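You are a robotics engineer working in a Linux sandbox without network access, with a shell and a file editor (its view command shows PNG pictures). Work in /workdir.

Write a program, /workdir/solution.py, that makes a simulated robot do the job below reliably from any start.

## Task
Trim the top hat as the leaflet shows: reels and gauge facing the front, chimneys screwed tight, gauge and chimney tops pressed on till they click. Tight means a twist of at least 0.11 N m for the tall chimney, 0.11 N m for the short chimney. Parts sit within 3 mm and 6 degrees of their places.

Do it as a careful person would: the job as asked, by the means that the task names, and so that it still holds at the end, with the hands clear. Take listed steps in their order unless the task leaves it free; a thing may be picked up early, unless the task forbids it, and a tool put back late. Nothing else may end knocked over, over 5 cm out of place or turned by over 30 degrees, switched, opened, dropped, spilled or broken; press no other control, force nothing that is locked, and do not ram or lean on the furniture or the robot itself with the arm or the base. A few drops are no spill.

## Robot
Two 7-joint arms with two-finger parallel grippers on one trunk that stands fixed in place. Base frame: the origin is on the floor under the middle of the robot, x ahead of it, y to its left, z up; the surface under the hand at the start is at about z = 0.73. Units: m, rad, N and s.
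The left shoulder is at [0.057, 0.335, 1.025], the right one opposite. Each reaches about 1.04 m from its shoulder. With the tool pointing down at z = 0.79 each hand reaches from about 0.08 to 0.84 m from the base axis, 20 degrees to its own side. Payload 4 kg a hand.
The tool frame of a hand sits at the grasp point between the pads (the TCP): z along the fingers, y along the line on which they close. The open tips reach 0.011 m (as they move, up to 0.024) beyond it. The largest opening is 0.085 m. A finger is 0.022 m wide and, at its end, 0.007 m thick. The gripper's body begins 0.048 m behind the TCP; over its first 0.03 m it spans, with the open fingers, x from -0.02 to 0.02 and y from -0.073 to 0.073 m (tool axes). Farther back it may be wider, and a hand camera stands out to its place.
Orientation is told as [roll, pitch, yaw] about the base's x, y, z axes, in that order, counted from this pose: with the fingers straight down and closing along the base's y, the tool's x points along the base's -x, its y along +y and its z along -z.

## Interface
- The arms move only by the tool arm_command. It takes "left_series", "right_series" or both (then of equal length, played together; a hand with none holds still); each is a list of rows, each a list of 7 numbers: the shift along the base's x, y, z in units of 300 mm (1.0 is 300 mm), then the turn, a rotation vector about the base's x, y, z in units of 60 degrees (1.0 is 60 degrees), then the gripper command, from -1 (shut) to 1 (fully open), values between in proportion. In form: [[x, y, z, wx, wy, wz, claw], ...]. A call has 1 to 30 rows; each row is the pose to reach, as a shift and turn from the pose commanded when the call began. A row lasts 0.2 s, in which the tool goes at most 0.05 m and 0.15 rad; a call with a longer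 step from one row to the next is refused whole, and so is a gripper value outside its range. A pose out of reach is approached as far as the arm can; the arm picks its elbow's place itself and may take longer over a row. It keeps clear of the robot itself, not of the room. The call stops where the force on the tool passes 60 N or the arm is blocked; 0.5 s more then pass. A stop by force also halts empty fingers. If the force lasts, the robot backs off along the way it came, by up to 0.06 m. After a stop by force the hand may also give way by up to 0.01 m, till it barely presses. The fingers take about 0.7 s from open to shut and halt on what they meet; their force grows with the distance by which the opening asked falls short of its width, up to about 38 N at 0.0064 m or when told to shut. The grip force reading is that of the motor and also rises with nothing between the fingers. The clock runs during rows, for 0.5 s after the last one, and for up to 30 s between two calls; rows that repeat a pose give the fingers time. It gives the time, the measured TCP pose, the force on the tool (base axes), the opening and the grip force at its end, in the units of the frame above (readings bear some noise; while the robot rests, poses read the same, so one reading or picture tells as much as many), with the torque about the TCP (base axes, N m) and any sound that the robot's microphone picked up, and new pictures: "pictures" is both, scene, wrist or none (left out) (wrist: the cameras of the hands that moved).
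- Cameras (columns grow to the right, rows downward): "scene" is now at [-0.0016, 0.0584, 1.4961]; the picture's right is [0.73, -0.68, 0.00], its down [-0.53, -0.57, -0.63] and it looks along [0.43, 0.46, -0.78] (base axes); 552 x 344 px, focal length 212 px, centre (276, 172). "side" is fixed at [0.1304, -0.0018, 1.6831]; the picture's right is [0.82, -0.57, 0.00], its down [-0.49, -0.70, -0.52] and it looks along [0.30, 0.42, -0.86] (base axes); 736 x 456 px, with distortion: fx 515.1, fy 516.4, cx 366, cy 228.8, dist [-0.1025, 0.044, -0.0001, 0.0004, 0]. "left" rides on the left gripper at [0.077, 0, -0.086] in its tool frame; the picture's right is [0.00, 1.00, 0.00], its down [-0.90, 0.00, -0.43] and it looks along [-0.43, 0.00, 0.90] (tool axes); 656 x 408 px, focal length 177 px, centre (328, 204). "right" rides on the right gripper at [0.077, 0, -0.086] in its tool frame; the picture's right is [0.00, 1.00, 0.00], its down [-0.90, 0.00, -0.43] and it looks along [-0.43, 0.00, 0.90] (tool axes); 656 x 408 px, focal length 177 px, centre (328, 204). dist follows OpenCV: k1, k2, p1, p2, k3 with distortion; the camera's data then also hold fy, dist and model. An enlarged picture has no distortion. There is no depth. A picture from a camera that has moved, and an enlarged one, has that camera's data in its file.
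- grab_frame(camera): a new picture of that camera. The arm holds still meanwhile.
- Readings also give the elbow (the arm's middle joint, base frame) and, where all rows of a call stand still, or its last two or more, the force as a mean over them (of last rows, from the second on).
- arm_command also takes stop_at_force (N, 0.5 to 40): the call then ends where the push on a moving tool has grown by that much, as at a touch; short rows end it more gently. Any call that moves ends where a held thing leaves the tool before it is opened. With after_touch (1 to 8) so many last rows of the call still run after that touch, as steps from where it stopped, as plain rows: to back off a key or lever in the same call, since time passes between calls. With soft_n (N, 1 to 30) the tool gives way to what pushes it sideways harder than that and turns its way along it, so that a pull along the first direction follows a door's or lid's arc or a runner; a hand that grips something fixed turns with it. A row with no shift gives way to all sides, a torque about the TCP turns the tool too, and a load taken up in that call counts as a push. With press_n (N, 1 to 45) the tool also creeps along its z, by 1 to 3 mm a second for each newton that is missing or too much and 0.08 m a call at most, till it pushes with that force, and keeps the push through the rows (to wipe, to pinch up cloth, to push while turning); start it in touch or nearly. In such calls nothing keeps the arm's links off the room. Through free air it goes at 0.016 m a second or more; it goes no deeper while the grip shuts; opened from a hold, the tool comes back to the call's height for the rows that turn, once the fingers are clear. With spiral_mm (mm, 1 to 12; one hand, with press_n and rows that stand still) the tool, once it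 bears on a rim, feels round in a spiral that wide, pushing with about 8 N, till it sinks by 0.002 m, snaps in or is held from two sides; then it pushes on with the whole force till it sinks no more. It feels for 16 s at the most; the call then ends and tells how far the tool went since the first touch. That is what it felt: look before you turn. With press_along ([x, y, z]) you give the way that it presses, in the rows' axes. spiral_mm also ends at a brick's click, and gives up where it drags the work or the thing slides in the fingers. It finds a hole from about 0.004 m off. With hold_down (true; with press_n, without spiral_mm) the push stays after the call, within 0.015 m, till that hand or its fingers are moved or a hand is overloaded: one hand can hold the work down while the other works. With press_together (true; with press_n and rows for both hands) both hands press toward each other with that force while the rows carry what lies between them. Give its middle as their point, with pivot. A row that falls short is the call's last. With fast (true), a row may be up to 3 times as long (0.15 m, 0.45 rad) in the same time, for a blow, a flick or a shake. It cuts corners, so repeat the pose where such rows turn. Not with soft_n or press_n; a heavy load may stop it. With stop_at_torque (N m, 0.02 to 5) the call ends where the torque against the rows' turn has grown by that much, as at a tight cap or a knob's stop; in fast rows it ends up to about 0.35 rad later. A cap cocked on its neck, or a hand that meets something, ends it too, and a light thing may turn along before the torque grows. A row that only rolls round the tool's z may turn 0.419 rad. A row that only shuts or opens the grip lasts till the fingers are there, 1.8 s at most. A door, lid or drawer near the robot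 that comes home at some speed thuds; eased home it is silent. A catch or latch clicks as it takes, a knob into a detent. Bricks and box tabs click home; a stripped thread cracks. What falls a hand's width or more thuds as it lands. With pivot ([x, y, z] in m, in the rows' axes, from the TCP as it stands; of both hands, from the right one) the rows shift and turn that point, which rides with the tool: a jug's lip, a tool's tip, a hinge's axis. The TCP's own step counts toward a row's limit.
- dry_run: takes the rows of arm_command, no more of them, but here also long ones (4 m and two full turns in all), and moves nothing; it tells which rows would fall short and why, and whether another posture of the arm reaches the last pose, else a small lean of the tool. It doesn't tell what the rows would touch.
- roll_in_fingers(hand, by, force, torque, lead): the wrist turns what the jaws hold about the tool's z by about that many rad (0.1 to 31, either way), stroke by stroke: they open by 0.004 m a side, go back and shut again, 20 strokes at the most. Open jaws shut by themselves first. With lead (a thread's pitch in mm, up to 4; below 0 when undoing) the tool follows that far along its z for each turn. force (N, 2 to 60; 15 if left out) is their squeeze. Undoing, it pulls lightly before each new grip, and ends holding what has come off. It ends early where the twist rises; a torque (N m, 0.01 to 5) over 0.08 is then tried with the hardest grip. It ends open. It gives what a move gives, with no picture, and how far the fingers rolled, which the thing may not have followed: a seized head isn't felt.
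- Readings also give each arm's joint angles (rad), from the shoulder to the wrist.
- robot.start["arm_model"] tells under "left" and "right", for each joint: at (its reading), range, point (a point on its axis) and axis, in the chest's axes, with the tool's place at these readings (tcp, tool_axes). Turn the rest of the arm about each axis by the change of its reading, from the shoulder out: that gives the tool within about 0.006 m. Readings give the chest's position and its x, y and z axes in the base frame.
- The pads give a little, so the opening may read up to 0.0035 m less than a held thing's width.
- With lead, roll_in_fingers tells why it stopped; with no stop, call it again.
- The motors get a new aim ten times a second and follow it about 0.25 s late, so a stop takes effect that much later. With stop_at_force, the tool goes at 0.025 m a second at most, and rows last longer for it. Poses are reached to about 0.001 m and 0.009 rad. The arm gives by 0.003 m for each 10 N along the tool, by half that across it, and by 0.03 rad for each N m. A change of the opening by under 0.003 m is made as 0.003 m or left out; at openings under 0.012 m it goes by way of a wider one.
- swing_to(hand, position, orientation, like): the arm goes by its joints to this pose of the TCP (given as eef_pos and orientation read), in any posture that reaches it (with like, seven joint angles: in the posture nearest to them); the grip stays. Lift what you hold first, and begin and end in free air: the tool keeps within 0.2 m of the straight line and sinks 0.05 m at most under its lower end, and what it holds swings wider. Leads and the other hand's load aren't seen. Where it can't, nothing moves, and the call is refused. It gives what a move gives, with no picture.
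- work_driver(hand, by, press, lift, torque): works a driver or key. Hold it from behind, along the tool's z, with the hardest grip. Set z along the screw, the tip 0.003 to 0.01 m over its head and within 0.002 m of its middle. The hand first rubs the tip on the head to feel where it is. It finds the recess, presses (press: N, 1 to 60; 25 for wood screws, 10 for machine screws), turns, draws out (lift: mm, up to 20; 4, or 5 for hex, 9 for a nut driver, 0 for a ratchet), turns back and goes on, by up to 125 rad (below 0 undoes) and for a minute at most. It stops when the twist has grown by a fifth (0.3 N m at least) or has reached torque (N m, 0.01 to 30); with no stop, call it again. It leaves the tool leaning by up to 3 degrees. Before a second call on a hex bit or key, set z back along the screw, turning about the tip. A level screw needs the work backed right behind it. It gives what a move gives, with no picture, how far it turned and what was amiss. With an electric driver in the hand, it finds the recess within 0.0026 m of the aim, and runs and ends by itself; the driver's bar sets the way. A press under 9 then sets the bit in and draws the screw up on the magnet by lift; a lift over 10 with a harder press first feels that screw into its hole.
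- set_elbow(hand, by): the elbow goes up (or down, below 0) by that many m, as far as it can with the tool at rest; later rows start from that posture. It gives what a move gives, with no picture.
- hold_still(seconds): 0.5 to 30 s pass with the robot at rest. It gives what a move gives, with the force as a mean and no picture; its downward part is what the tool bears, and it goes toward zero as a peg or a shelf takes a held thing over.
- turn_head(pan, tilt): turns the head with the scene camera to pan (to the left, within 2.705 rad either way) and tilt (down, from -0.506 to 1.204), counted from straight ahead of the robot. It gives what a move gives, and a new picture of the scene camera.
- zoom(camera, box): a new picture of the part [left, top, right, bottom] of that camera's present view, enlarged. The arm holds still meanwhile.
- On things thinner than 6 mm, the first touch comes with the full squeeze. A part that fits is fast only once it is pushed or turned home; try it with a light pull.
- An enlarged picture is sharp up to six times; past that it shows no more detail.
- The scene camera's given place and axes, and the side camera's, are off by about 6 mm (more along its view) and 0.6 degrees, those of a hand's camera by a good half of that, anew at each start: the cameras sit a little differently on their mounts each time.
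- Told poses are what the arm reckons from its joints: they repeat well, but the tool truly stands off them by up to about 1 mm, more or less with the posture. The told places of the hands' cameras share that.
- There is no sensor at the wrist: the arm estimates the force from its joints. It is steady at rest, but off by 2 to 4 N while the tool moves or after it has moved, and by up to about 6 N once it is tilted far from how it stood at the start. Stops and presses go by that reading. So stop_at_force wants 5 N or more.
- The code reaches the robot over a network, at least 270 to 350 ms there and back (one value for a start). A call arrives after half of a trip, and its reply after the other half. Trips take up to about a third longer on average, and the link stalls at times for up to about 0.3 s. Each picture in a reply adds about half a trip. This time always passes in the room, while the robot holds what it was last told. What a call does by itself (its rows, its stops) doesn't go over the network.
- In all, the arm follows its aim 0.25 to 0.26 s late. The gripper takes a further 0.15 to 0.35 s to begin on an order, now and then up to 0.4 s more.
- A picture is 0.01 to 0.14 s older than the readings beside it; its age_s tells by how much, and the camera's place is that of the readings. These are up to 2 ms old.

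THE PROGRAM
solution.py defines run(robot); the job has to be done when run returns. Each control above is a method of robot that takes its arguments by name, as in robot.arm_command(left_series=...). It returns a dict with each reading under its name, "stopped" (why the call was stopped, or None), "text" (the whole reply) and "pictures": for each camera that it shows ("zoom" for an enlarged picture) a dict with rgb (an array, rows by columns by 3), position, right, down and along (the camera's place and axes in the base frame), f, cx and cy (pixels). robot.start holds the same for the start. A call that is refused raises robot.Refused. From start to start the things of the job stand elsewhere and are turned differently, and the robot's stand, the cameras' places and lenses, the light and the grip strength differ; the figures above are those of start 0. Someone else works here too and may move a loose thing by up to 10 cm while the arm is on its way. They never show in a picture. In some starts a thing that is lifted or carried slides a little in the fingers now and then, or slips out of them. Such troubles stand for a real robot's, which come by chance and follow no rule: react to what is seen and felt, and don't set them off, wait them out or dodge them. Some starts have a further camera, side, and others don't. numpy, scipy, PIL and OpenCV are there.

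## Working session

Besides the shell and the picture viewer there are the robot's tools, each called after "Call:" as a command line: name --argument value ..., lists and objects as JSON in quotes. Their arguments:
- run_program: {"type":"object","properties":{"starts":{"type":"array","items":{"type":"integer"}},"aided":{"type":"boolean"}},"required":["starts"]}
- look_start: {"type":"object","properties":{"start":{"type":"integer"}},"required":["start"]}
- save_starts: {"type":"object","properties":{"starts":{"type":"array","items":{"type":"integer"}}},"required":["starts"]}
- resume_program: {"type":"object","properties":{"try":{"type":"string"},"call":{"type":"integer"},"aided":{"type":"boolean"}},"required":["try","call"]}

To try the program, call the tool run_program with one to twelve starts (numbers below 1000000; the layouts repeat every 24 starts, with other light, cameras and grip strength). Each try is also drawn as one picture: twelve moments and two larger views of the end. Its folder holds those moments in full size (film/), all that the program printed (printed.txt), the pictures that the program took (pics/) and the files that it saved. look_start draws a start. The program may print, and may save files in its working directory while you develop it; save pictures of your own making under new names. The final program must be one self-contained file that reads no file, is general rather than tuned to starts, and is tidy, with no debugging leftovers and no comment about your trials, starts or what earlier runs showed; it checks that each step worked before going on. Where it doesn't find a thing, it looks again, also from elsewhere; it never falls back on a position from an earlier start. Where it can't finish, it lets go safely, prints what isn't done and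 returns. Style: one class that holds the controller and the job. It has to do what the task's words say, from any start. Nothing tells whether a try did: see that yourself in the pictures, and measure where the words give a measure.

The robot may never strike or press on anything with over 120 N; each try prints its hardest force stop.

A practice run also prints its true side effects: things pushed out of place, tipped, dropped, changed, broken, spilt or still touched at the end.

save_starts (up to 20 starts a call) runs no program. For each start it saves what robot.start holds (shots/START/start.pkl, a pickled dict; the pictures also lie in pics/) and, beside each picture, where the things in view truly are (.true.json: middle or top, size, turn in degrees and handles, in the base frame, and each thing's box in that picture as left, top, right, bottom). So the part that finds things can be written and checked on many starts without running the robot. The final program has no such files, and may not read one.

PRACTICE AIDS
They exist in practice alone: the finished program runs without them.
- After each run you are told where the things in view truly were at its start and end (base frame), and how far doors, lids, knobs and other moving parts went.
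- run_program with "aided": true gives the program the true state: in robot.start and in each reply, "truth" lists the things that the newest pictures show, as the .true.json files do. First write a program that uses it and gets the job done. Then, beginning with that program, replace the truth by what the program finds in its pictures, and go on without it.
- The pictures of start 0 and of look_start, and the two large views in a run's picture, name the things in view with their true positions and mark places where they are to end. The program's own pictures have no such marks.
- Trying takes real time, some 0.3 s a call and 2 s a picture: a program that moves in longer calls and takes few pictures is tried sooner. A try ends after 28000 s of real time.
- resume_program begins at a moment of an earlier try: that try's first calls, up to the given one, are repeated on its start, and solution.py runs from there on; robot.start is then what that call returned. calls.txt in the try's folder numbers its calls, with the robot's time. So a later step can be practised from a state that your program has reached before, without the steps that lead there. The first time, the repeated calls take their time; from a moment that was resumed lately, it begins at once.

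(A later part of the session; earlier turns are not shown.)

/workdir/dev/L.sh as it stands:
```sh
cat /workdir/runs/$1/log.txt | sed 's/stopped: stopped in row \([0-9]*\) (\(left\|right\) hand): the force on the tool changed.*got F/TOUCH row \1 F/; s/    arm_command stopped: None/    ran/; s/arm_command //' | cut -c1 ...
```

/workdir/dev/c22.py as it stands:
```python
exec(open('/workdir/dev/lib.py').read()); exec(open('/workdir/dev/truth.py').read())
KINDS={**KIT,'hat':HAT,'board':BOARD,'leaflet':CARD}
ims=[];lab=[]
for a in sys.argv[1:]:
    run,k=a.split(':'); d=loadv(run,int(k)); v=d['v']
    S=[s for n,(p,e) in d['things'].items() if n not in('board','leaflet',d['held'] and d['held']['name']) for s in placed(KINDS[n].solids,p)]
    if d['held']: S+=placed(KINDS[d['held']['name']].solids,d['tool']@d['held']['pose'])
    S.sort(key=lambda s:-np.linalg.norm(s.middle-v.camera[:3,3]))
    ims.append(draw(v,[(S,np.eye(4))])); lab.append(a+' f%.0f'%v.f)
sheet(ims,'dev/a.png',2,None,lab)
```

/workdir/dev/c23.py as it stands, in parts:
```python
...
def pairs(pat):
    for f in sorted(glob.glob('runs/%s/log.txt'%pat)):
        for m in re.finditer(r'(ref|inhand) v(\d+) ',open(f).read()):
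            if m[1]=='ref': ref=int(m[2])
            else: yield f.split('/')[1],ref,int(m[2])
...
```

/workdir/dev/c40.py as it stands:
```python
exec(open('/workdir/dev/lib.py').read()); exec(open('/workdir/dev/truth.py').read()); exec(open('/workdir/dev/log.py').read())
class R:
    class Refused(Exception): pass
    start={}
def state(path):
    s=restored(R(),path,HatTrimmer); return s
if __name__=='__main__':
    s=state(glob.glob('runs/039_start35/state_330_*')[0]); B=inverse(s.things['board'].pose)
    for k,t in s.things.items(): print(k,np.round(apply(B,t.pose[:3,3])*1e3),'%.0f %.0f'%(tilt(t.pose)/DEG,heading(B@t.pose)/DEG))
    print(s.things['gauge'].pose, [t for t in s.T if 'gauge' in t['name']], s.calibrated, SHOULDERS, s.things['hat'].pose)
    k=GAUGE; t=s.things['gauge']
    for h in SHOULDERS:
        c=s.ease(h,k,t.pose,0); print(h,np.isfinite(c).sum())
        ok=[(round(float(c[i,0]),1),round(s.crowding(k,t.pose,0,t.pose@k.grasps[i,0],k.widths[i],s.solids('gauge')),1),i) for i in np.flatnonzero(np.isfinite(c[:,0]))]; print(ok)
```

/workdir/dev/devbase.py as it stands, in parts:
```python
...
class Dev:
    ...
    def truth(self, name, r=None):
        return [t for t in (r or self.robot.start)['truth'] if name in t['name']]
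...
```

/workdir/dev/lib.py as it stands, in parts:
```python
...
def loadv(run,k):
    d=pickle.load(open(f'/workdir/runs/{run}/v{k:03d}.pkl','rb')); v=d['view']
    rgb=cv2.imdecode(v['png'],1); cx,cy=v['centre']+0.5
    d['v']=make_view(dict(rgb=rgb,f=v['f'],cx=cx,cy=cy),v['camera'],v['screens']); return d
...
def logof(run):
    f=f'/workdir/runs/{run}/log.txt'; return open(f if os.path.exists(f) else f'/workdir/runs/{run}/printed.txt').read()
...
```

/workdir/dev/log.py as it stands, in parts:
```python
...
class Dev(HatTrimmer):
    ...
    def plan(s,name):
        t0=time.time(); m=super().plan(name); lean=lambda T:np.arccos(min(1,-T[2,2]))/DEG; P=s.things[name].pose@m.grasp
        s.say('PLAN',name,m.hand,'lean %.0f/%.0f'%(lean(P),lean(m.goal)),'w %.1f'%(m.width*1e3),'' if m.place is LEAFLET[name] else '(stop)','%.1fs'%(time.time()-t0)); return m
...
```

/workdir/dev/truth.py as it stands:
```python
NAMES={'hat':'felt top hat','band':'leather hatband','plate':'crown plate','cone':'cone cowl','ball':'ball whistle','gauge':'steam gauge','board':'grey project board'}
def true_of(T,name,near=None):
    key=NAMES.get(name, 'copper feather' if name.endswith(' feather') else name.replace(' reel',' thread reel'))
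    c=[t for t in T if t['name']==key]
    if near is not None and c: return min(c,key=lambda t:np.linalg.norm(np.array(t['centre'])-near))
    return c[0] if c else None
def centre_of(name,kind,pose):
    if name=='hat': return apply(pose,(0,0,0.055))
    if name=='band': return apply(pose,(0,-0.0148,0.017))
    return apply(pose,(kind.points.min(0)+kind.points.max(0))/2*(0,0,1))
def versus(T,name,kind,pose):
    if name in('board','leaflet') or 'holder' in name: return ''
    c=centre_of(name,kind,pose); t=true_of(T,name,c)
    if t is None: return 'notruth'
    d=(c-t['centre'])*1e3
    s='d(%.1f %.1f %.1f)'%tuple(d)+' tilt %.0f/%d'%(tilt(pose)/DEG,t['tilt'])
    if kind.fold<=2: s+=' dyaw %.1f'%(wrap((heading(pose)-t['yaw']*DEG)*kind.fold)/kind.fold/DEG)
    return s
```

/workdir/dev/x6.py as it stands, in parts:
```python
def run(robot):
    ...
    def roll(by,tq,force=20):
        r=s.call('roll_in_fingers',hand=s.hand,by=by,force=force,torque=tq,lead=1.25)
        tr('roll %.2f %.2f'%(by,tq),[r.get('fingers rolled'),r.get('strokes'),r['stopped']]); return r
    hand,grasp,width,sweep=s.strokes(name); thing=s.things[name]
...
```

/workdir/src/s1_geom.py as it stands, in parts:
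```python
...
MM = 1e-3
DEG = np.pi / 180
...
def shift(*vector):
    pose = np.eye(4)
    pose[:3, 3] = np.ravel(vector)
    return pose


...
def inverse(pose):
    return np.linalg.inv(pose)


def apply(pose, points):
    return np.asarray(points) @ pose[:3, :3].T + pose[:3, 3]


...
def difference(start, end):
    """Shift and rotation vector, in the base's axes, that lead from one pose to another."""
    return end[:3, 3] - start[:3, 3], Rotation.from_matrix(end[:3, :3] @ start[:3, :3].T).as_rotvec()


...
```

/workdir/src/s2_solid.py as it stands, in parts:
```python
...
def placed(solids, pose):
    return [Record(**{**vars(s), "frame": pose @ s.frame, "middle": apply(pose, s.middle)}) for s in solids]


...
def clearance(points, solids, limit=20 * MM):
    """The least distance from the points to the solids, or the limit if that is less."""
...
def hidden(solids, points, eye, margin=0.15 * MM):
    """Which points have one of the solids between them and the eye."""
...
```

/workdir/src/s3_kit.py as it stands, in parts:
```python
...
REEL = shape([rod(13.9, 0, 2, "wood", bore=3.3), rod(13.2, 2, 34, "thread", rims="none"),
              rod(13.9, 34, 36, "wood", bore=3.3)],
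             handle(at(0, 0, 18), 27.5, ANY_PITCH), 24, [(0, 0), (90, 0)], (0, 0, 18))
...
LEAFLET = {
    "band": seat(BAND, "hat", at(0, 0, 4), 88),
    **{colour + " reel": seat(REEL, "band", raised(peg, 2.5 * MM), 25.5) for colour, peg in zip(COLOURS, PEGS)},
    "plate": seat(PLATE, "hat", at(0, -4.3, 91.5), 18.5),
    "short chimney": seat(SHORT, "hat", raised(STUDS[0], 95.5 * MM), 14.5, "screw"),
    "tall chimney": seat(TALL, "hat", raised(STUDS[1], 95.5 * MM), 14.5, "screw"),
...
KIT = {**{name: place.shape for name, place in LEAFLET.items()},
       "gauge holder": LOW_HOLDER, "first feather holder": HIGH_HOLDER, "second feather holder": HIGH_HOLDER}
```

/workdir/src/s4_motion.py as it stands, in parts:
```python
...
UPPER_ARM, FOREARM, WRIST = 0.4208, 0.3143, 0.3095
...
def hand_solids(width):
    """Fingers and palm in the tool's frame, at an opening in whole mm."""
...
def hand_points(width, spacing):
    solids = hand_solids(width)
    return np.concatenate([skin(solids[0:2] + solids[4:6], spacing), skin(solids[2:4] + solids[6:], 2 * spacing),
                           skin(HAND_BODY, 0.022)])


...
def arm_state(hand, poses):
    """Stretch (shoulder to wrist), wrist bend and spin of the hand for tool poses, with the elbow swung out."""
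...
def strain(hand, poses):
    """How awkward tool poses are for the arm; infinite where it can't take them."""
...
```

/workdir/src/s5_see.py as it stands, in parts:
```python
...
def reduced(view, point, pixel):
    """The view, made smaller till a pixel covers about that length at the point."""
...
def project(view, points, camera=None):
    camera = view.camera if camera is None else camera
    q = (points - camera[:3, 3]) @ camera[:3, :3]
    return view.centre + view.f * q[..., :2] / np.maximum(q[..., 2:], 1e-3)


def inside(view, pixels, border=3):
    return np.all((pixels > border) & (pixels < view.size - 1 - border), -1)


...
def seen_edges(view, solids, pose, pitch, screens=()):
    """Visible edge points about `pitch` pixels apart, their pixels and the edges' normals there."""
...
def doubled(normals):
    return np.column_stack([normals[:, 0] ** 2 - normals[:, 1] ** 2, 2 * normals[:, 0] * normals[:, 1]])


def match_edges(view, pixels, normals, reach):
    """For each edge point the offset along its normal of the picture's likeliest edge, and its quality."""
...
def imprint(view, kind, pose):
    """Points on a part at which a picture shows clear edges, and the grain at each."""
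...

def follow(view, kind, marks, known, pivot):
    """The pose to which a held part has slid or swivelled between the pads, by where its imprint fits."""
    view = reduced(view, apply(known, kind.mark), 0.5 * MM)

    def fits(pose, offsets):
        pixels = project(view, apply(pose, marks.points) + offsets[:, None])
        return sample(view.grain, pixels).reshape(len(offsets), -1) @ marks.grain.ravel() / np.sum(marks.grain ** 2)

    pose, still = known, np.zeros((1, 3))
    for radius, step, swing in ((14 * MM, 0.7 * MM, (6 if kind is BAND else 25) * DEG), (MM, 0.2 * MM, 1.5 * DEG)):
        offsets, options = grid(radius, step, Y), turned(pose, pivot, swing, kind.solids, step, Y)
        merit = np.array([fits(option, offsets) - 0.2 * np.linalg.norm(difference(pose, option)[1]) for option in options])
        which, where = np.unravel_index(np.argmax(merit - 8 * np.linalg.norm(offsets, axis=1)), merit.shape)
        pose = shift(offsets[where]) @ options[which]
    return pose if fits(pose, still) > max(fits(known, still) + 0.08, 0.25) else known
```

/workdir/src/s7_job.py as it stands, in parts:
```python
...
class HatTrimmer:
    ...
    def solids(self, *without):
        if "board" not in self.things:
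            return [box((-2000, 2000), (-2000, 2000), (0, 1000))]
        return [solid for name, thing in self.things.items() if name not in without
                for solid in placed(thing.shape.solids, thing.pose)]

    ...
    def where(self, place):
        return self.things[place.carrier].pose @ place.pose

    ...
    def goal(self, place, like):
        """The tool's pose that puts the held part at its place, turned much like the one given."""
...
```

View /workdir/dev/a.png

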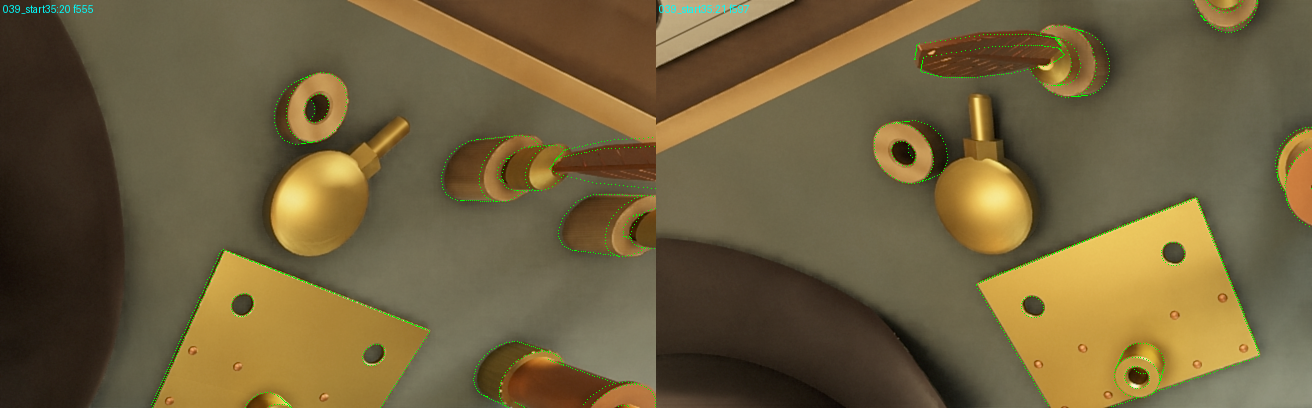

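```bash
cd /workdir; cat > dev/c42.py <<'E'
exec(open('/workdir/dev/c40.py').read().split("if __name__=='__main__':\n    s=state")[0])
s=state(glob.glob('runs/039_start35/state_101_*')[0]); name='blue reel'
m=s.plan(name); print(arm_state('left',m.goal),strain('left',m.goal), m.goal)
w=m.goal[:3,3]-WRIST*m.goal[:3,2]; print(w,np.hypot(*w[:2]))
d=loadv('039_start35',45); hp=d['held']['pose']; print(np.round(hp-inverse(m.grasp),4))
pose=s.where(LEAFLET[name]); tools=pose@REEL.twins@inverse(hp); st=strain('left',tools); P=hand_points(28+4,4*MM)
for k in range(24): print(k,np.round(arm_state('left',tools[k]),3),round(float(st[k]),2),round(clearance(apply(tools[k],P),s.solids(name))*1e3,1),np.round(tools[k][:3,3]-WRIST*tools[k][:3,2],3))
E
OMP_NUM_THREADS=1 python3 dev/c42.py
```

```text
(np.float64(0.2614750473438522), np.float64(0.5996773103160304), np.float64(-0.8826933023817378)) 1.0700419463022273 [[ 0.9519  0.1698  0.2551  0.2827]
 [ 0.164  -0.9855  0.0439  0.5564]
 [ 0.2588  0.     -0.9659  0.775 ]
 [ 0.      0.      0.      1.    ]]
[0.2038 0.5428 1.074 ] 0.5798243915699497
[[ 0.0003  0.0008  0.0031  0.    ]
 [-0.0005 -0.0005 -0.0039  0.    ]
 [ 0.0006 -0.0049  0.0008 -0.    ]
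 [ 0.      0.      0.      0.    ]]
0 [ 0.252  0.939 -2.273] inf -4.0 [0.258 0.477 1.074]
1 [ 0.266  0.995 -2.491] 1.39 -13.6 [0.279 0.473 1.074]
2 [ 0.285  1.038 -2.678] inf -20.4 [0.301 0.474 1.074]
3 [ 0.307  1.072 -2.844] inf -22.0 [0.322 0.481 1.074]
4 [ 0.328  1.098 -2.999] inf -26.0 [0.341 0.493 1.074]
5 [0.349 1.117 3.136] inf -27.5 [0.355 0.509 1.074]
6 [0.368 1.128 2.988] inf -24.6 [0.365 0.529 1.074]
7 [0.383 1.131 2.837] inf -15.2 [0.37  0.551 1.074]
8 [0.396 1.123 2.681] inf -10.3 [0.369 0.573 1.074]
9 [0.404 1.105 2.518] 0.61 -6.4 [0.362 0.593 1.074]
10 [0.407 1.074 2.346] 0.49 -10.2 [0.35  0.612 1.074]
11 [0.406 1.03  2.163] 0.38 -14.9 [0.333 0.627 1.074]
12 [0.401 0.973 1.967] 0.3 -24.2 [0.314 0.636 1.074]
13 [0.391 0.905 1.753] 0.23 -27.1 [0.292 0.641 1.074]
14 [0.377 0.827 1.516] 0.18 -25.7 [0.27  0.64  1.074]
15 [0.36  0.743 1.245] 0.14 -21.7 [0.249 0.633 1.074]
16 [0.341 0.661 0.927] 0.12 -20.0 [0.231 0.621 1.074]
17 [0.32  0.59  0.545] 0.12 -13.5 [0.216 0.604 1.074]
18 [0.298 0.548 0.09 ] 0.25 -4.0 [0.206 0.585 1.074]
19 [ 0.277  0.551 -0.411] 0.62 -1.3 [0.202 0.563 1.074]
20 [ 0.26   0.601 -0.901] inf 3.8 [0.203 0.541 1.074]
21 [ 0.247  0.685 -1.335] inf 6.4 [0.21  0.52  1.074]
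22 [ 0.241  0.78  -1.704] inf 3.7 [0.222 0.502 1.074]
23 [ 0.243  0.867 -2.014] inf -1.3 [0.238 0.487 1.074]
```

```bash
cd /workdir; sh dev/L.sh 039_start32 170 | tail -75
```

```text
[417|896]   locate v104 plate True 0.60 0.60 0.74 moved [-0.   1.9  0. ] 0.6 err d(-1.5 0.7 0.1) tilt 0/0 dyaw -0.2
[419|902]   put: above goal [ 0.2 -0.1  0.1]
[422|905]   locate v105 plate True 0.68 0.68 0.92 moved [0.2 0.2 0. ] 0.0 err d(-1.3 0.8 0.1) tilt 0/0 dyaw -0.2
[422|905]   seating v105 gauge True 0.72 0.72 0.48 TRUE in hat [ -1 -26 126] foot 96 yaw 0 tilt 0
[422|905] PRESS gauge
[424|908]   locate v106 gauge True 0.63 0.63 0.30 moved [-0. -1.  0.] 0.0 err d(-1.7 -0.8 -0.4) tilt 0/0 dyaw -0.1
[440|928]     ran F [-5.8  0.8 30.6] ['heard: snap']
[441|930]   pressed lean 8 True
[441|930] BRING right feather
[441|930] PLAN right feather right lean 20/20 w 2.4  0.0s
[443|939] swing left [-1.84  0.48 -1.84  1.67  0.46  1.61  0.04] psi 43
[445|943]   locate v107 right feather True 0.52 0.52 moved [-0.7  0.5  0. ] 1.9 err d(-0.4 0.8 0.1) tilt 0/0 dyaw 1.8
[448|949]   grip 2.9
[449|949]   ref v108  true-est tool [-1.  -0.  -0.3] tilt 0/0
[452|954]   inhand v109  true-est tool [-0.6  0.2 -0.4] tilt 0/0
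[453|954]   locate v110 band True 0.31 0.58 0.77 moved [ 3.7 -0.4  0. ] 1.0 err d(-1.4 0.1 0.1) tilt 0/0 dyaw 0.4
[455|959]   put: above goal [-0.8  0.2 -1.3]
[458|962]   locate v111 band True 0.52 0.52 0.71 moved [ 0.1 -0.7  0. ] 0.6 err d(-0.3 -0.5 0.1) tilt 0/0 dyaw 0.9
[458|962]   seating v111 right feather True 0.53 0.43 0.52 TRUE in hat [80 59 70] foot 9 yaw -52 tilt 0
[458|962] BRING left feather
[458|962] PLAN left feather right lean 0/0 w 2.4 (stop) 0.3s
[460|967]   locate v112 left feather True 0.57 0.67 moved [-1.3 -1.9  0. ] 6.0 err d(-0.1 0.1 0.1) tilt 0/0 dyaw 4.6
[460|967] BRING left feather
[460|967] PLAN left feather right lean 0/0 w 2.4 (stop) 0.3s
[462|969]   locate v113 left feather True 0.62 0.62 moved [ 0.4 -0.2  0. ] 0.7 err d(0.2 -0.1 0.1) tilt 0/0 dyaw 3.9
[465|976]   grip 2.9
[466|976]   ref v114  true-est tool [-0.  -0.1  0.1] tilt 0/0
[469|980]   inhand v115  true-est tool [-0.6 -0.5 -0.1] tilt 0/0
[470|980]   locate v116 second feather holder True 0.80 0.80 moved [-1. -2.  0.] 0.0 err 
[472|987]   put: above goal [-0.   0.4 -0.2]
[474|990] BRING left feather
[474|990] PLAN left feather left lean 40/40 w 2.4  0.1s
[477|999]   locate v117 left feather True 0.45 0.49 moved [-13.3  21.5   0. ] 4.3 err d(-13.2 21.6 0.1) tilt 0/0 dyaw 3.9
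[477|999] BRING left feather
[477|999] PLAN left feather left lean 40/40 w 2.4  0.1s
[479|1001]   locate v118 left feather True 0.27 0.63 moved [-15.5  25.1   0. ] 1.9 err d(-28.8 46.6 0.1) tilt 0/0 dyaw 5.8
[479|1001] BRING left feather
[479|1001] PLAN left feather left lean 40/40 w 2.4  0.1s
[481|1003]   locate v119 left feather True 0.06 0.55 moved [-14.   19.4   0. ] 0.1 err d(-42.8 66.0 0.1) tilt 0/0 dyaw 5.7
[481|1003] BRING left feather
[481|1003] PLAN left feather right lean 0/0 w 2.4 (stop) 0.5s
[484|1013]   locate v120 left feather False 0.05 0.09 moved [0. 0. 0.] 0.0 err d(-42.8 66.0 0.1) tilt 0/0 dyaw 5.7
[484|1013] TROUBLE the left feather isn't where it was
[484|1013] BRING left feather
[490|1020] round 121 123 right [299.  45.] ['left feather']
[494|1036] close 124 125 right [193. 167.] ['left feather']
[509|1057] round 126 137 right [ 130. -110.] ['left feather']
[514|1079] round 138 139 left [-320.    0.] ['left feather']
[518|1092] round 140 141 left [ 290. -150.] ['left feather']
[518|1092]   found left feather d(-295.3 311.2 -9.0) tilt 0/0 dyaw -71.0 0.59
[518|1092]   ok missing []
[518|1092] PLAN left feather left lean 40/40 w 2.4  0.1s
[521|1101]   locate v142 left feather True 0.18 0.59 moved [15.9 19.1  0. ] 2.7 err d(-321.4 287.3 -9.0) tilt 0/0 dyaw -14.3
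[521|1101] BRING left feather
[521|1101] PLAN left feather left lean 40/40 w 2.4  0.1s
[523|1103]   locate v143 left feather True 0.17 0.66 moved [11.9 17.4  0. ] 0.8 err d(-309.5 304.8 -9.0) tilt 0/0 dyaw -13.4
[523|1103] BRING left feather
[523|1103] PLAN left feather left lean 40/40 w 2.4  0.1s
[525|1105]   locate v144 left feather True 0.13 0.62 moved [20.  23.8  0. ] 3.0 err d(-289.5 328.6 -9.0) tilt 0/0 dyaw -10.5
[525|1105] BRING left feather
[525|1105] PLAN left feather left lean 40/40 w 2.4  0.1s
[527|1106]   locate v145 left feather True 0.18 0.61 moved [15.9 20.6  0. ] 1.0 err d(-392.6 180.2 -18.0) tilt 0/0 dyaw 21.5
[527|1106] BRING left feather
[527|1106] PLAN left feather left lean 40/40 w 2.4  0.1s
[529|1108]   locate v146 left feather True 0.19 0.60 moved [15.8 22.2  0. ] 1.9 err d(-376.8 202.4 -18.0) tilt 0/0 dyaw 23.5
[529|1108] BRING left feather
[529|1108] PLAN left feather left lean 40/40 w 2.4  0.1s
[531|1110]   locate v147 left feather True 0.21 0.47 moved [12.3 22.7  0. ] 3.1 err d(-364.5 225.1 -18.0) tilt 0/0 dyaw 26.5
[531|1110] BRING left feather
[531|1110] PLAN left feather left lean 40/40 w 2.4  0.1s
[533|1112]   locate v148 left feather True 0.25 0.52 moved [14.4 23.3  0. ] 2.5 err d(-350.0 248.4 -18.0) tilt 0/0 dyaw 29.1
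[533|1112] BRING left feather
[533|1112] PLAN left feather left lean 40/40 w 2.4  0.1s
[535|1114]   locate v149 left feather True 0.26 0.48 moved [11.4 24.1  0. ] 3.1 err d(-338.6 272.4 -18.0) tilt 0/0 dyaw 32.1
[535|1114] TROUBLE the left feather isn't where it was
```

```bash
cd /workdir; python3 dev/c22.py 039_start32:117 039_start32:118 039_start32:112 039_start32:107
```

```text
(no output)
```

View /workdir/dev/a.png

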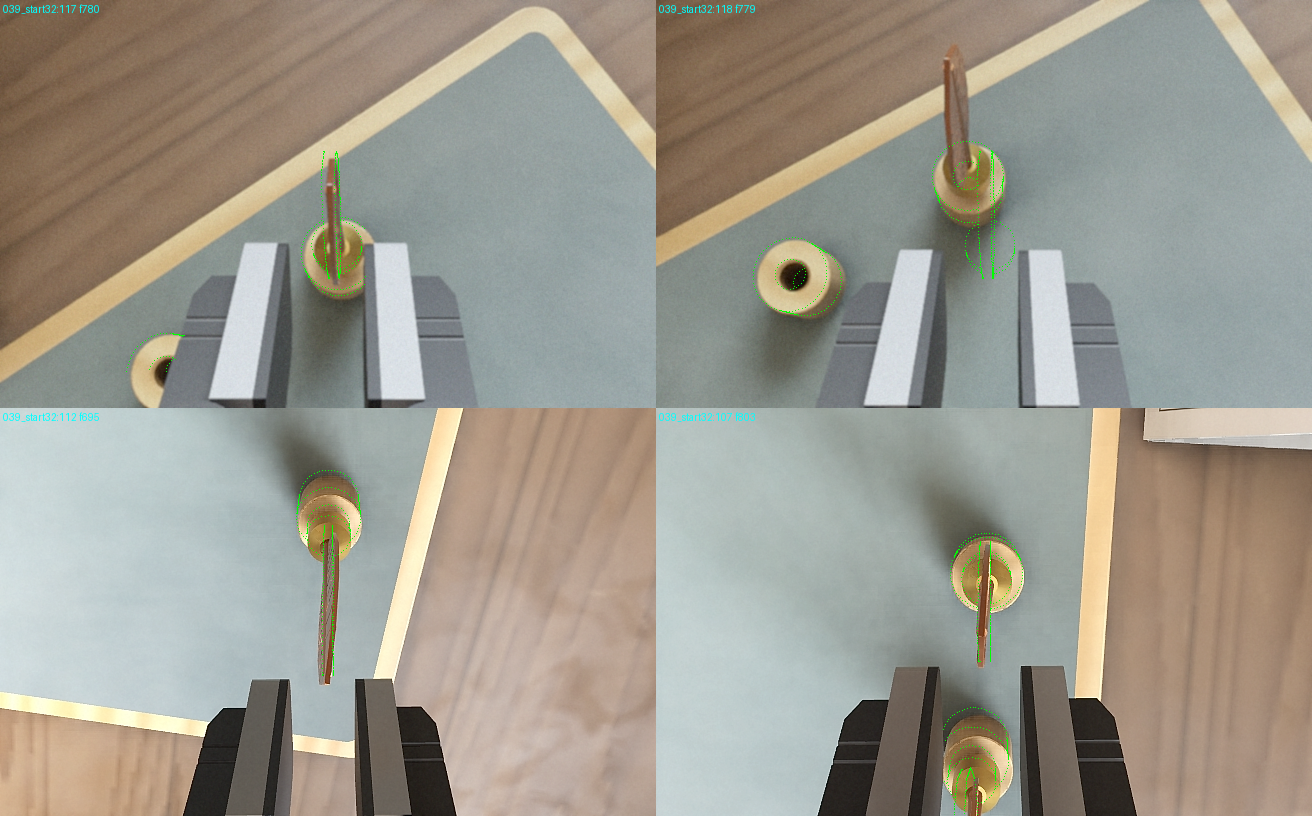

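```bash
cd /workdir; sh dev/L.sh 039_start27 170 | grep -n "BRING plate" | head -3; sh dev/L.sh 039_start27 170 | sed -n '/BRING plate/,$p' | head -50; sh dev/L.sh 039_start30 170 | sed -n '/BRING yellow/,$p' | head -24; grep -h "put: above" runs/039_*/log.txt | awk '{print $NF}' | tr '\n' ' '
```

```text
86:[168|382] BRING plate
102:[187|416] BRING plate
141:[342|1048] BRING plate
[168|382] BRING plate
[168|382] PLAN plate left lean 8/10 w 20.0  0.1s
[170|386]   locate v65 plate True 0.82 0.82 moved [ 1.4  1.2 -0.9] 2.1 err d(-0.7 -0.0 -0.3) tilt 0/0 dyaw 0.2
[173|392]   grip 19.6
[174|392]   ref v66  true-est tool [ 0.9 -0.1 -0.2] tilt 0/0
[177|398]   inhand v67  true-est tool [ 0.8 -0.2 -1.2] tilt 0/0
[178|398]   locate v68 hat True 0.64 0.64 0.73 moved [-0.5  0.4  0. ] 1.1 err d(-0.8 -0.4 0.1) tilt 0/0 dyaw -0.4
[180|405]     TOUCH row 7 F [ 1.6 -0.9  2.2] 
[181|407]     TOUCH row 4 F [ 1.4 -0.8  3.3] 
[182|408]     TOUCH row 2 F [-2.6 -1.1  3. ] 
[182|408]   put: above goal [ 0.4 -0.2  4.2]
[185|412]   locate v69 hat True 0.66 0.66 0.72 moved [-1.  -0.6  0. ] 0.8 err d(-0.8 0.0 0.1) tilt 0/0 dyaw -0.2
[185|412]   seating v69 plate False 0.33 0.34 0.81 TRUE in hat [  1  -3 112] foot 92 yaw -2 tilt 12
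[187|416]   locate v70 hat True 0.64 0.64 0.48 moved [1.2 1.  0. ] 0.3 err d(0.4 1.1 0.1) tilt 0/0 dyaw 0.1
[187|416]   seating v70 plate False 0.25 0.27 0.27 TRUE in hat [  1  -3 112] foot 92 yaw -2 tilt 12
[187|416] TROUBLE the plate isn't on the hat
[187|416] BRING plate
[193|426] round 71 73 left [ 1. -5.] ['plate']
[195|458] swing left [-1.84  0.48 -1.84  1.67  0.45  1.6   0.05] psi 43
[210|472] round 74 85 right [ 130. -110.] ['plate']
[214|500] close 86 87 right [ 211. -246.] ['plate']
[219|517] round 88 89 left [-320.    0.] ['plate']
[224|541] round 90 91 right [ 290. -150.] ['plate']
[228|564] round 92 93 right [  60. -160.] ['plate']
[232|580] round 94 95 right [310. 240.] ['plate']
[236|599] round 96 97 right [420.   0.] ['plate']
[240|618] close 98 99 right [ 432. -201.] ['plate']
[244|636] round 100 101 right [230.  30.] ['plate']
[248|655] close 102 103 right [210. 239.] ['plate']
[250|667] swing right [-1.85  0.48 -1.85  1.68  0.46  1.6   0.04] psi 43
[254|674] round 104 105 left [-160. -150.] ['plate']
[258|694] close 106 107 left [ -37. -205.] ['plate']
[262|706] close 108 109 left [ -12. -148.] ['plate']
[266|718] round 110 111 left [-380. -120.] ['plate']
[270|743] close 112 113 left [-444.   -8.] ['plate']
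[274|764] close 114 115 left [-368. -138.] ['plate']
[278|781] round 116 117 left [-320.  200.] ['plate']
[283|806] round 118 119 right [ 520. -130.] ['plate']
[287|823] close 120 121 right [616.   1.] ['plate']
[292|847] close 122 123 right [ 582. -134.] ['plate']
[296|863] round 124 125 right [520. 200.] ['plate']
[300|881] close 126 127 right [649. 189.] ['plate']
[304|897] close 128 129 right [613. 181.] ['plate']
[309|916] close 130 131 right [657. 221.] ['plate']
[313|931] close 132 133 right [613. 138.] ['plate']
[317|947] close 134 135 right [613. 220.] ['plate']
[321|966] round 136 137 right [ 0. 60.] ['plate']
[325|986] close 138 139 right [  2. -25.] ['plate']
[329|999] close 140 141 right [ 15. 206.] ['plate']
[333|1008] round 142 143 right [330. 420.] ['plate']
[97|280] BRING yellow reel
[97|280] PLAN yellow reel left lean 15/15 w 27.5  0.6s
[99|286]   locate v44 yellow reel True 0.84 0.84 moved [0.5 0.2 0. ] 0.0 err d(-0.2 0.4 0.1) tilt 0/0
[102|291]   grip 27.7
[103|291]   ref v45  true-est tool [-0.1  0.1  0.1] tilt 0/0
[105|297]     stopped: stopped in row 12 (left hand): the held thing left the tool; the commanded pose is now the measured one F [ 0.2 -0.1  0.2] ['heard: thud']
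[105|297] TROUBLE the yellow reel slipped out of the fingers
[105|297] BRING yellow reel
[106|299]     ran F [ 1.3 -0.9  0.5] ['heard: thud']
[111|306] round 46 48 left [  -2. -123.] ['yellow reel']
[126|322] round 49 60 left [ 130. -110.] ['yellow reel']
[130|336] round 61 62 left [-320.    0.] ['yellow reel']
[134|345] round 63 64 left [ 290. -150.] ['yellow reel']
[139|363] close 65 66 left [ 206. -268.] ['yellow reel']
[144|378] round 67 68 left [  60. -160.] ['yellow reel']
[148|386] round 69 70 left [310. 240.] ['yellow reel']
[152|393] round 71 72 left [420.   0.] ['yellow reel']
[156|402] round 73 74 left [230.  30.] ['yellow reel']
[161|415] round 75 76 left [-160. -150.] ['yellow reel']
[165|423] round 77 78 left [-380. -120.] ['yellow reel']
[169|430] round 79 80 left [-320.  200.] ['yellow reel']
[173|440] round 81 82 left [ 520. -130.] ['yellow reel']
[177|448] close 83 84 left [612. -46.] ['yellow reel']
[181|457] close 85 86 left [ 649. -118.] ['yellow reel']
1.1] 0.3] 0.5] 0.3] 0.4] 0.4] 4.2] -0.3] 0.6] 0.5] 0.3] 0.2] 0.5] 0.7] 0.3] 0.2] -0.9] ] 3.5] 0.2] ] 0.1] -1.3] -0.2] 0.3] 0.7] 0.2] 0.1] 0.2] 0.1] 0.5] -0.5] -0.7] 2.8] 3.3] -2.4] -0.1] 
```

```bash
cd /workdir; grep -h "SLID" runs/03[3-9]*/log.txt | cut -c1-140; grep -c "inhand" runs/03[3-9]*/log.txt | tr '\n' ' '; grep -n "SLID" runs/03[3-9]*/log.txt | cut -c1-60; ls dev
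```

```text
[315|714] SLIDE plate
[57|154]   inhand v26 SLID [-3.3  5.9 -3.5] true-est tool [ 1.1 -0.7  0.5] tilt 3/3
[76|240]   inhand v36 SLID [-2.6  5.5 -2.8] true-est tool [ 0.4 -1.9  0.8] tilt 3/2
[72|219]   inhand v33 SLID [-1.7  3.1 -1.7] true-est tool [ 0.7  1.2 -1.2] tilt 2/2
[346|792] SLIDE plate
[283|746]   inhand v81 SLID [-2.9  3.8 -7.1] true-est tool [ 3.   0.2 -3.6] tilt 0/7
[291|757]   inhand v83 SLID [-0.4  0.3 -9.1] true-est tool [ 2.9 -1.  -4.1] tilt 2/9
runs/033_start0/log.txt:0 runs/034_start2/log.txt:0 runs/035_start2/log.txt:0 runs/036_start1/log.txt:5 runs/037_start2/log.txt:5 runs/038_start0/log.txt:0 runs/038_start11/log.txt:0 runs/038_start6/log.txt:0 runs/038_start9/log.txt:5 runs/039_start27/log.txt:10 runs/039_start30/log.txt:2 runs/039_start32/log.txt:17 runs/039_start35/log.txt:14 runs/037_start2/log.txt:29:[315|714] SLIDE plate
runs/038_start9/log.txt:22:[57|154]   inhand v26 SLID [-3.3 
runs/039_start30/log.txt:27:[76|240]   inhand v36 SLID [-2.6
runs/039_start32/log.txt:23:[72|219]   inhand v33 SLID [-1.7
runs/039_start32/log.txt:137:[346|792] SLIDE plate
runs/039_start35/log.txt:129:[283|746]   inhand v81 SLID [-2
runs/039_start35/log.txt:134:[291|757]   inhand v83 SLID [-0
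L.sh
a.png
b.png
build.sh
bundle.py
c1.py
c10.py
c11.py
c12.py
c13.py
c14.py
c2.py
c20.py
c21.py
c22.py
c23.py
c24.py
c25.py
c26.py
c3.py
c30.py
c31.py
c32.py
c33.py
c34.py
c35.py
c36.py
c37.py
c38.py
c4.py
c40.py
c41.py
c42.py
c5.py
c6.py
c7.py
c8.py
c9.py
devbase.py
e1.py
e2.py
e3.py
ed.py
h1.py
h2.py
h3.py
h3.sh
h4.py
h5.py
h6.py
h7.py
lib.py
lib0.py
log.py
m1.py
mkstate.py
mock.py
p1_geom.py
p2_solid.py
p3_motion.py
p4_see.py
p6.pkl
r1.py
r1.sh
sheet.py
t1.py
t2.py
t3.py
t4.py
t5.py
t6.py
t7.py
t8.py
t9.py
tcommon.py
truth.py
util.py
viz.py
x1.py
x2.py
x3.py
x4.py
x5.py
x6.py
x7.py
```

```bash
cd /workdir; cat > dev/c43.py <<'E'
exec(open('/workdir/dev/lib.py').read()); exec(open('/workdir/dev/truth.py').read())
import re
src=open('src/s5_see.py').read(); a=src.index('def follow'); 
exec(src[a:].replace('def follow','def follow2').replace("    return pose if fits","    return pose,fits(pose,still)[0],fits(known,still)[0]\n    return pose if fits"))
for run in sorted(glob.glob('runs/'+sys.argv[1])):
    run=os.path.basename(run); ref=None
    for tag,k in re.findall(r'(ref|inhand) v(\d+)',logof(run)):
        d=loadv(run,int(k)); v=d['v']; h=d['held']; kind=KIT[h['name']]
        v.camera,v.screens=d['mount'],hand_solids(round(d['width']/MM))
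        if tag=='ref': ref=imprint(v,kind,h['pose']); p0=h['pose']; continue
        pose,a,b=follow2(v,kind,ref,p0,12*MM*Z); m=shift(kind.mark)
        print(run[:3],run[9:],k,h['name'][:8].ljust(8),len(ref.points),'%.2f %.2f'%(b,a),np.round(np.r_[difference(p0@m,pose@m)][[0,2,4]]/(MM,MM,DEG),1))
E
OMP_NUM_THREADS=1 python3 dev/c43.py '03[6-9]*' | awk '{printf "%-62s%s", $0, (NR%2?"":"\n")}'
```

```text
036 1 84 cone     500 0.30 0.30 [0. 0. 0.]                    036 1 90 ball     500 0.55 0.55 [-0.  -0.  -1.5]              
036 1 96 gauge    500 0.55 0.58 [-0.6 -0.2 -4.2]              036 1 101 gauge    500 0.76 0.80 [-0.7 -0.8 -3.3]             
036 1 108 gauge    500 0.80 0.82 [-0.5 -0.4 -1.7]             037 2 66 short ch 500 0.64 0.65 [-0.2  0.2  0. ]              
037 2 73 tall chi 500 0.67 0.67 [0. 0. 0.]                    037 2 82 cone     500 0.39 0.39 [0. 0. 0.]                    
037 2 88 ball     500 0.70 0.71 [-0.1 -0.  -0.7]              037 2 94 gauge    500 0.56 0.57 [-0.   0.2  0.5]              
038 9 26 band     500 0.56 0.92 [-3.3  5.9 -3.5]              038 9 31 plate    500 0.96 0.96 [-0.  -0.  -0.2]              
038 9 36 gauge    500 0.90 0.92 [ 0.9 -0.9  0. ]              038 9 43 right fe 403 0.45 0.48 [ 0.  -0.7  0. ]              
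038 9 48 left fea 384 0.52 0.52 [0. 0. 0.]                    039 27 33 band     500 0.56 0.63 [-0.5  0.9 -0.5]             
039 27 38 red reel 500 0.94 0.94 [-0.2  0.2  0. ]             039 27 43 yellow r 500 0.98 0.98 [0. 0. 0.]                   
039 27 48 green re 500 0.74 0.74 [-0.4  0.4  0. ]             039 27 53 blue ree 500 0.83 0.84 [-0.4  0.6  0. ]             
039 27 55 blue ree 500 0.82 0.83 [-0.4  0.6  0. ]             039 27 57 blue ree 500 0.48 0.53 [-2.1  1.4 -2.3]             
039 27 58 blue ree 500 0.45 0.49 [-2.1  1.4 -2.3]             039 27 62 purple r 500 0.71 0.72 [-0.   0.4  0.7]             
039 27 67 plate    500 0.82 0.83 [-0.1 -0.  -0.8]             039 30 36 band     500 0.56 0.83 [-2.6  5.5 -2.8]             
039 30 41 red reel 500 0.77 0.78 [ 0.  -0.  -0.8]             039 32 33 band     500 0.40 0.64 [-1.7  3.1 -1.7]             
039 32 38 red reel 500 0.98 0.99 [ 0.  -0.2  0. ]             039 32 43 yellow r 500 0.97 0.97 [0. 0. 0.]                   
039 32 48 green re 500 0.79 0.79 [-0.4  0.6  0. ]             039 32 53 blue ree 500 0.77 0.77 [0. 0. 0.]                   
039 32 55 blue ree 500 0.77 0.77 [0. 0. 0.]                   039 32 60 purple r 500 0.73 0.74 [0.  0.4 0. ]                
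039 32 62 purple r 500 0.73 0.74 [0.  0.4 0. ]                039 32 67 plate    500 0.94 0.94 [0. 0. 0.]                   
039 32 72 short ch 500 0.72 0.72 [0. 0. 0.]                   039 32 75 short ch 500 0.72 0.74 [-0.1  0.  -0.7]             
039 32 82 tall chi 500 0.71 0.72 [ 0.  -0.2  0. ]             039 32 91 cone     500 0.65 0.66 [-0.1  0.2 -1.5]             
039 32 97 ball     500 0.67 0.70 [-0.8  1.4 -0.7]             039 32 103 gauge    500 0.60 0.60 [0. 0. 0.]                  
039 32 109 right fe 30 0.25 0.30 [ 0.3  1.2 -2.1]             039 32 115 left fea 500 0.47 0.50 [ 0.7 -0.7  1.3]            
039 35 26 band     500 0.80 0.81 [-0.7  1.6 -0.8]             039 35 31 red reel 500 1.01 1.01 [0. 0. 0.]                   
039 35 36 yellow r 500 0.72 0.73 [ 0.6 -1.  -0.8]             039 35 41 green re 500 0.86 0.86 [-0.2  0.2  0. ]             
039 35 46 blue ree 500 0.79 0.80 [0.2 0.2 0.8]                039 35 49 blue ree 500 0.93 0.93 [0. 0. 0.]                   
039 35 54 purple r 500 0.75 0.75 [0. 0. 0.]                   039 35 59 plate    500 0.98 0.98 [0. 0. 0.]                   
039 35 64 short ch 500 0.82 0.82 [0. 0. 0.]                   039 35 67 short ch 500 0.66 0.66 [-0.2  0.   0. ]             
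039 35 74 tall chi 500 0.91 0.91 [-0.1  0.  -0.3]             039 35 81 cone     500 0.41 0.50 [-2.9  3.8 -7.1]             
039 35 83 cone     500 0.26 0.43 [ -1.1   0.9 -11.5]          039 35 89 ball     500 0.67 0.68 [ 0.2 -0.  -0.7]             
```

```bash
cd /workdir; cat > dev/c44.py <<'E'
exec(open('/workdir/dev/lib.py').read()); exec(open('/workdir/dev/truth.py').read())
import re
from scipy.spatial import cKDTree
src=open('src/s5_see.py').read(); a=src.index('def follow'); 
exec(src[a:].replace('def follow','def follow2').replace("    return pose if fits","    return pose,fits(pose,still)[0],fits(known,still)[0]\n    return pose if fits"))
def imprint2(view, kind, pose):
    solids = placed(kind.solids, pose)
    view = reduced(view, apply(pose, kind.mark), 0.5 * MM)
    points, _, normals = seen_edges(view, kind.solids, pose, 1)
    keep = inside(view, project(view, points)) & ~hidden(view.screens, points, view.camera[:3, 3], -1.5 * MM)
    points, normals = points[keep], normals[keep]
    pixels = project(view, points)
    off, q = match_edges(view, pixels, normals, 2.5)
    depth = ((points - view.camera[:3,3]) @ view.camera[:3,2])[:,None]
    points = points + (off[:,None]*normals*depth/view.f) @ view.camera[:3,:2].T
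    return Record(points=apply(inverse(pose), points), grain=doubled(normals)*q[:,None])
for run in sorted(glob.glob('runs/'+sys.argv[1])):
    run=os.path.basename(run); ref=None
    for tag,k in re.findall(r'(ref|inhand) v(\d+)',logof(run)):
        d=loadv(run,int(k)); v=d['v']; h=d['held']; kind=KIT[h['name']]
        if kind is REEL and int(k)>45: continue
        v.camera,v.screens=d['mount'],hand_solids(round(d['width']/MM))
        if tag=='ref': ref=imprint(v,kind,h['pose']); ref2=imprint2(v,kind,h['pose']); p0=h['pose']; continue
        m=shift(kind.mark); out=''
        for r in (ref,ref2):
            pose,a,b=follow2(v,kind,r,p0,12*MM*Z); _,a2,b2=follow2(v,kind,r,shift(0,0,-0.003)@p0,12*MM*Z)
            out+='| %3d %.2f %.2f %-18s g3 %.2f '%(len(r.points),b,a,np.round(np.r_[difference(p0@m,pose@m)][[0,2,4]]/(MM,MM,DEG),1),a2-b2)
        print(run[:3],run[9:].ljust(2),k.ljust(3),h['name'][:6].ljust(6),out)
E
OMP_NUM_THREADS=1 python3 dev/c44.py '03[6-9]*'
```

```text
036 1  84  cone   | 500 0.30 0.30 [0. 0. 0.]         g3 0.24 | 219 0.70 0.72 [-0.2  0.7 -0.7]   g3 0.70 
036 1  90  ball   | 500 0.55 0.55 [-0.  -0.  -1.5]   g3 0.16 | 157 0.84 0.85 [0.  0.  1.5]      g3 0.41 
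036 1  96  gauge  | 500 0.55 0.58 [-0.6 -0.2 -4.2]   g3 0.21 | 183 0.64 0.64 [0. 0. 0.]         g3 0.26 
036 1  101 gauge  | 500 0.76 0.80 [-0.7 -0.8 -3.3]   g3 0.26 | 150 1.04 1.07 [ 0.  -0.7  0. ]   g3 0.36 
036 1  108 gauge  | 500 0.80 0.82 [-0.5 -0.4 -1.7]   g3 0.31 | 158 1.05 1.06 [ 0.  -0.5  0. ]   g3 0.29 
037 2  66  short  | 500 0.64 0.65 [-0.2  0.2  0. ]   g3 0.38 | 549 0.99 1.00 [-0.2  0.2  0. ]   g3 0.74 
037 2  73  tall c | 500 0.67 0.67 [0. 0. 0.]         g3 0.43 | 793 0.92 0.93 [-0.2  0.2  0. ]   g3 0.49 
037 2  82  cone   | 500 0.39 0.39 [0. 0. 0.]         g3 0.19 | 252 0.73 0.77 [ 0.3 -0.1  0. ]   g3 0.62 
037 2  88  ball   | 500 0.70 0.71 [-0.1 -0.  -0.7]   g3 0.24 | 135 0.86 0.88 [ 0.7 -0.9  0. ]   g3 0.73 
037 2  94  gauge  | 500 0.56 0.57 [-0.   0.2  0.5]   g3 0.43 | 328 0.86 0.87 [-0.   0.2  0.5]   g3 0.64 
038 9  26  band   | 500 0.56 0.92 [-3.3  5.9 -3.5]   g3 0.62 | 2665 0.41 0.99 [-3.3  5.9 -3.5]   g3 0.68 
038 9  31  plate  | 500 0.96 0.96 [-0.  -0.  -0.2]   g3 0.21 | 1267 1.02 1.02 [-0.  -0.  -0.2]   g3 0.21 
038 9  36  gauge  | 500 0.90 0.92 [ 0.9 -0.9  0. ]   g3 0.40 | 199 1.07 1.07 [-0.   0.2  0.5]   g3 0.34 
038 9  43  right  | 403 0.45 0.48 [ 0.  -0.7  0. ]   g3 0.12 | 520 0.71 0.78 [-0.  -0.7  0.7]   g3 0.14 
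038 9  48  left f | 384 0.52 0.52 [0. 0. 0.]         g3 0.13 | 502 0.72 0.79 [ 0.7 -1.5  3.3]   g3 0.16 
039 27 33  band   | 500 0.56 0.63 [-0.5  0.9 -0.5]   g3 0.20 | 2276 0.78 0.94 [-0.4  0.8 -0.5]   g3 0.59 
039 27 38  red re | 500 0.94 0.94 [-0.2  0.2  0. ]   g3 0.48 | 512 1.11 1.11 [0. 0. 0.]         g3 0.50 
039 27 43  yellow | 500 0.98 0.98 [0. 0. 0.]         g3 0.32 | 412 1.03 1.03 [0. 0. 0.]         g3 0.51 
039 27 67  plate  | 500 0.82 0.83 [-0.1 -0.  -0.8]   g3 0.30 | 790 1.04 1.04 [0. 0. 0.]         g3 0.28 
039 30 36  band   | 500 0.56 0.83 [-2.6  5.5 -2.8]   g3 0.54 | 2266 0.39 1.01 [-2.5  5.2 -2.6]   g3 0.77 
039 30 41  red re | 500 0.77 0.78 [ 0.  -0.  -0.8]   g3 0.49 | 407 1.02 1.06 [ 0.9 -0.5  0.7]   g3 0.53 
039 32 33  band   | 500 0.40 0.64 [-1.7  3.1 -1.7]   g3 0.23 | 2283 0.47 0.88 [-1.6  3.1 -1.8]   g3 0.51 
039 32 38  red re | 500 0.98 0.99 [ 0.  -0.2  0. ]   g3 0.48 | 426 1.08 1.08 [0. 0. 0.]         g3 0.48 
039 32 43  yellow | 500 0.97 0.97 [0. 0. 0.]         g3 0.30 | 401 1.01 1.01 [0. 0. 0.]         g3 0.57 
039 32 67  plate  | 500 0.94 0.94 [0. 0. 0.]         g3 0.35 | 1049 1.05 1.05 [0. 0. 0.]         g3 0.31 
039 32 72  short  | 500 0.72 0.72 [0. 0. 0.]         g3 0.37 | 636 0.96 0.96 [0. 0. 0.]         g3 0.61 
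039 32 75  short  | 500 0.72 0.74 [-0.1  0.  -0.7]   g3 0.53 | 649 0.94 0.97 [-0.8  0.7 -1.5]   g3 0.70 
039 32 82  tall c | 500 0.71 0.72 [ 0.  -0.2  0. ]   g3 0.37 | 849 0.86 0.86 [0. 0. 0.]         g3 0.45 
039 32 91  cone   | 500 0.65 0.66 [-0.1  0.2 -1.5]   g3 0.43 | 246 0.86 0.88 [-0.6  0.9  0.7]   g3 0.74 
039 32 97  ball   | 500 0.67 0.70 [-0.8  1.4 -0.7]   g3 0.37 | 145 0.93 0.93 [0. 0. 0.]         g3 0.72 
039 32 103 gauge  | 500 0.60 0.60 [0. 0. 0.]         g3 0.39 | 308 0.71 0.80 [ 2.5 -1.1  3.6]   g3 0.72 
039 32 109 right  |  30 0.25 0.30 [ 0.3  1.2 -2.1]   g3 0.34 |  49 0.37 0.87 [-1.3 -3.7 -8.6]   g3 0.87 
039 32 115 left f | 500 0.47 0.50 [ 0.7 -0.7  1.3]   g3 0.16 | 650 0.92 0.97 [ 0.5 -0.8  2.4]   g3 0.18 
039 35 26  band   | 500 0.80 0.81 [-0.7  1.6 -0.8]   g3 0.33 | 2296 0.84 0.98 [-0.5  1.  -0.6]   g3 0.58 
039 35 31  red re | 500 1.01 1.01 [0. 0. 0.]         g3 0.44 | 470 1.18 1.19 [-0.2  0.7  0. ]   g3 0.38 
039 35 36  yellow | 500 0.72 0.73 [ 0.6 -1.  -0.8]   g3 0.29 | 424 0.96 0.96 [ 0.2 -0.2  0. ]   g3 0.37 
039 35 41  green  | 500 0.86 0.86 [-0.2  0.2  0. ]   g3 0.34 | 458 1.03 1.03 [0. 0. 0.]         g3 0.43 
039 35 59  plate  | 500 0.98 0.98 [0. 0. 0.]         g3 0.10 | 1157 1.01 1.01 [0.  0.2 0. ]      g3 0.27 
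039 35 64  short  | 500 0.82 0.82 [0. 0. 0.]         g3 0.31 | 500 1.08 1.08 [ 0.2 -0.4  0. ]   g3 0.65 
039 35 67  short  | 500 0.66 0.66 [-0.2  0.   0. ]   g3 0.27 | 546 0.99 0.99 [-0.2  0.2  0. ]   g3 0.68 
039 35 74  tall c | 500 0.91 0.91 [-0.1  0.  -0.3]   g3 0.24 | 574 1.01 1.01 [0. 0. 0.]         g3 0.50 
039 35 81  cone   | 500 0.41 0.50 [-2.9  3.8 -7.1]   g3 0.27 | 255 0.83 0.85 [-0.7  0.7  0. ]   g3 0.71 
039 35 83  cone   | 500 0.26 0.43 [ -1.1   0.9 -11.5] g3 0.28 | 255 0.30 0.70 [-0.4 -0.1 -7.1]   g3 0.75 
039 35 89  ball   | 500 0.67 0.68 [ 0.2 -0.  -0.7]   g3 0.35 | 183 0.73 0.73 [0.  0.  0.7]      g3 0.41 
```

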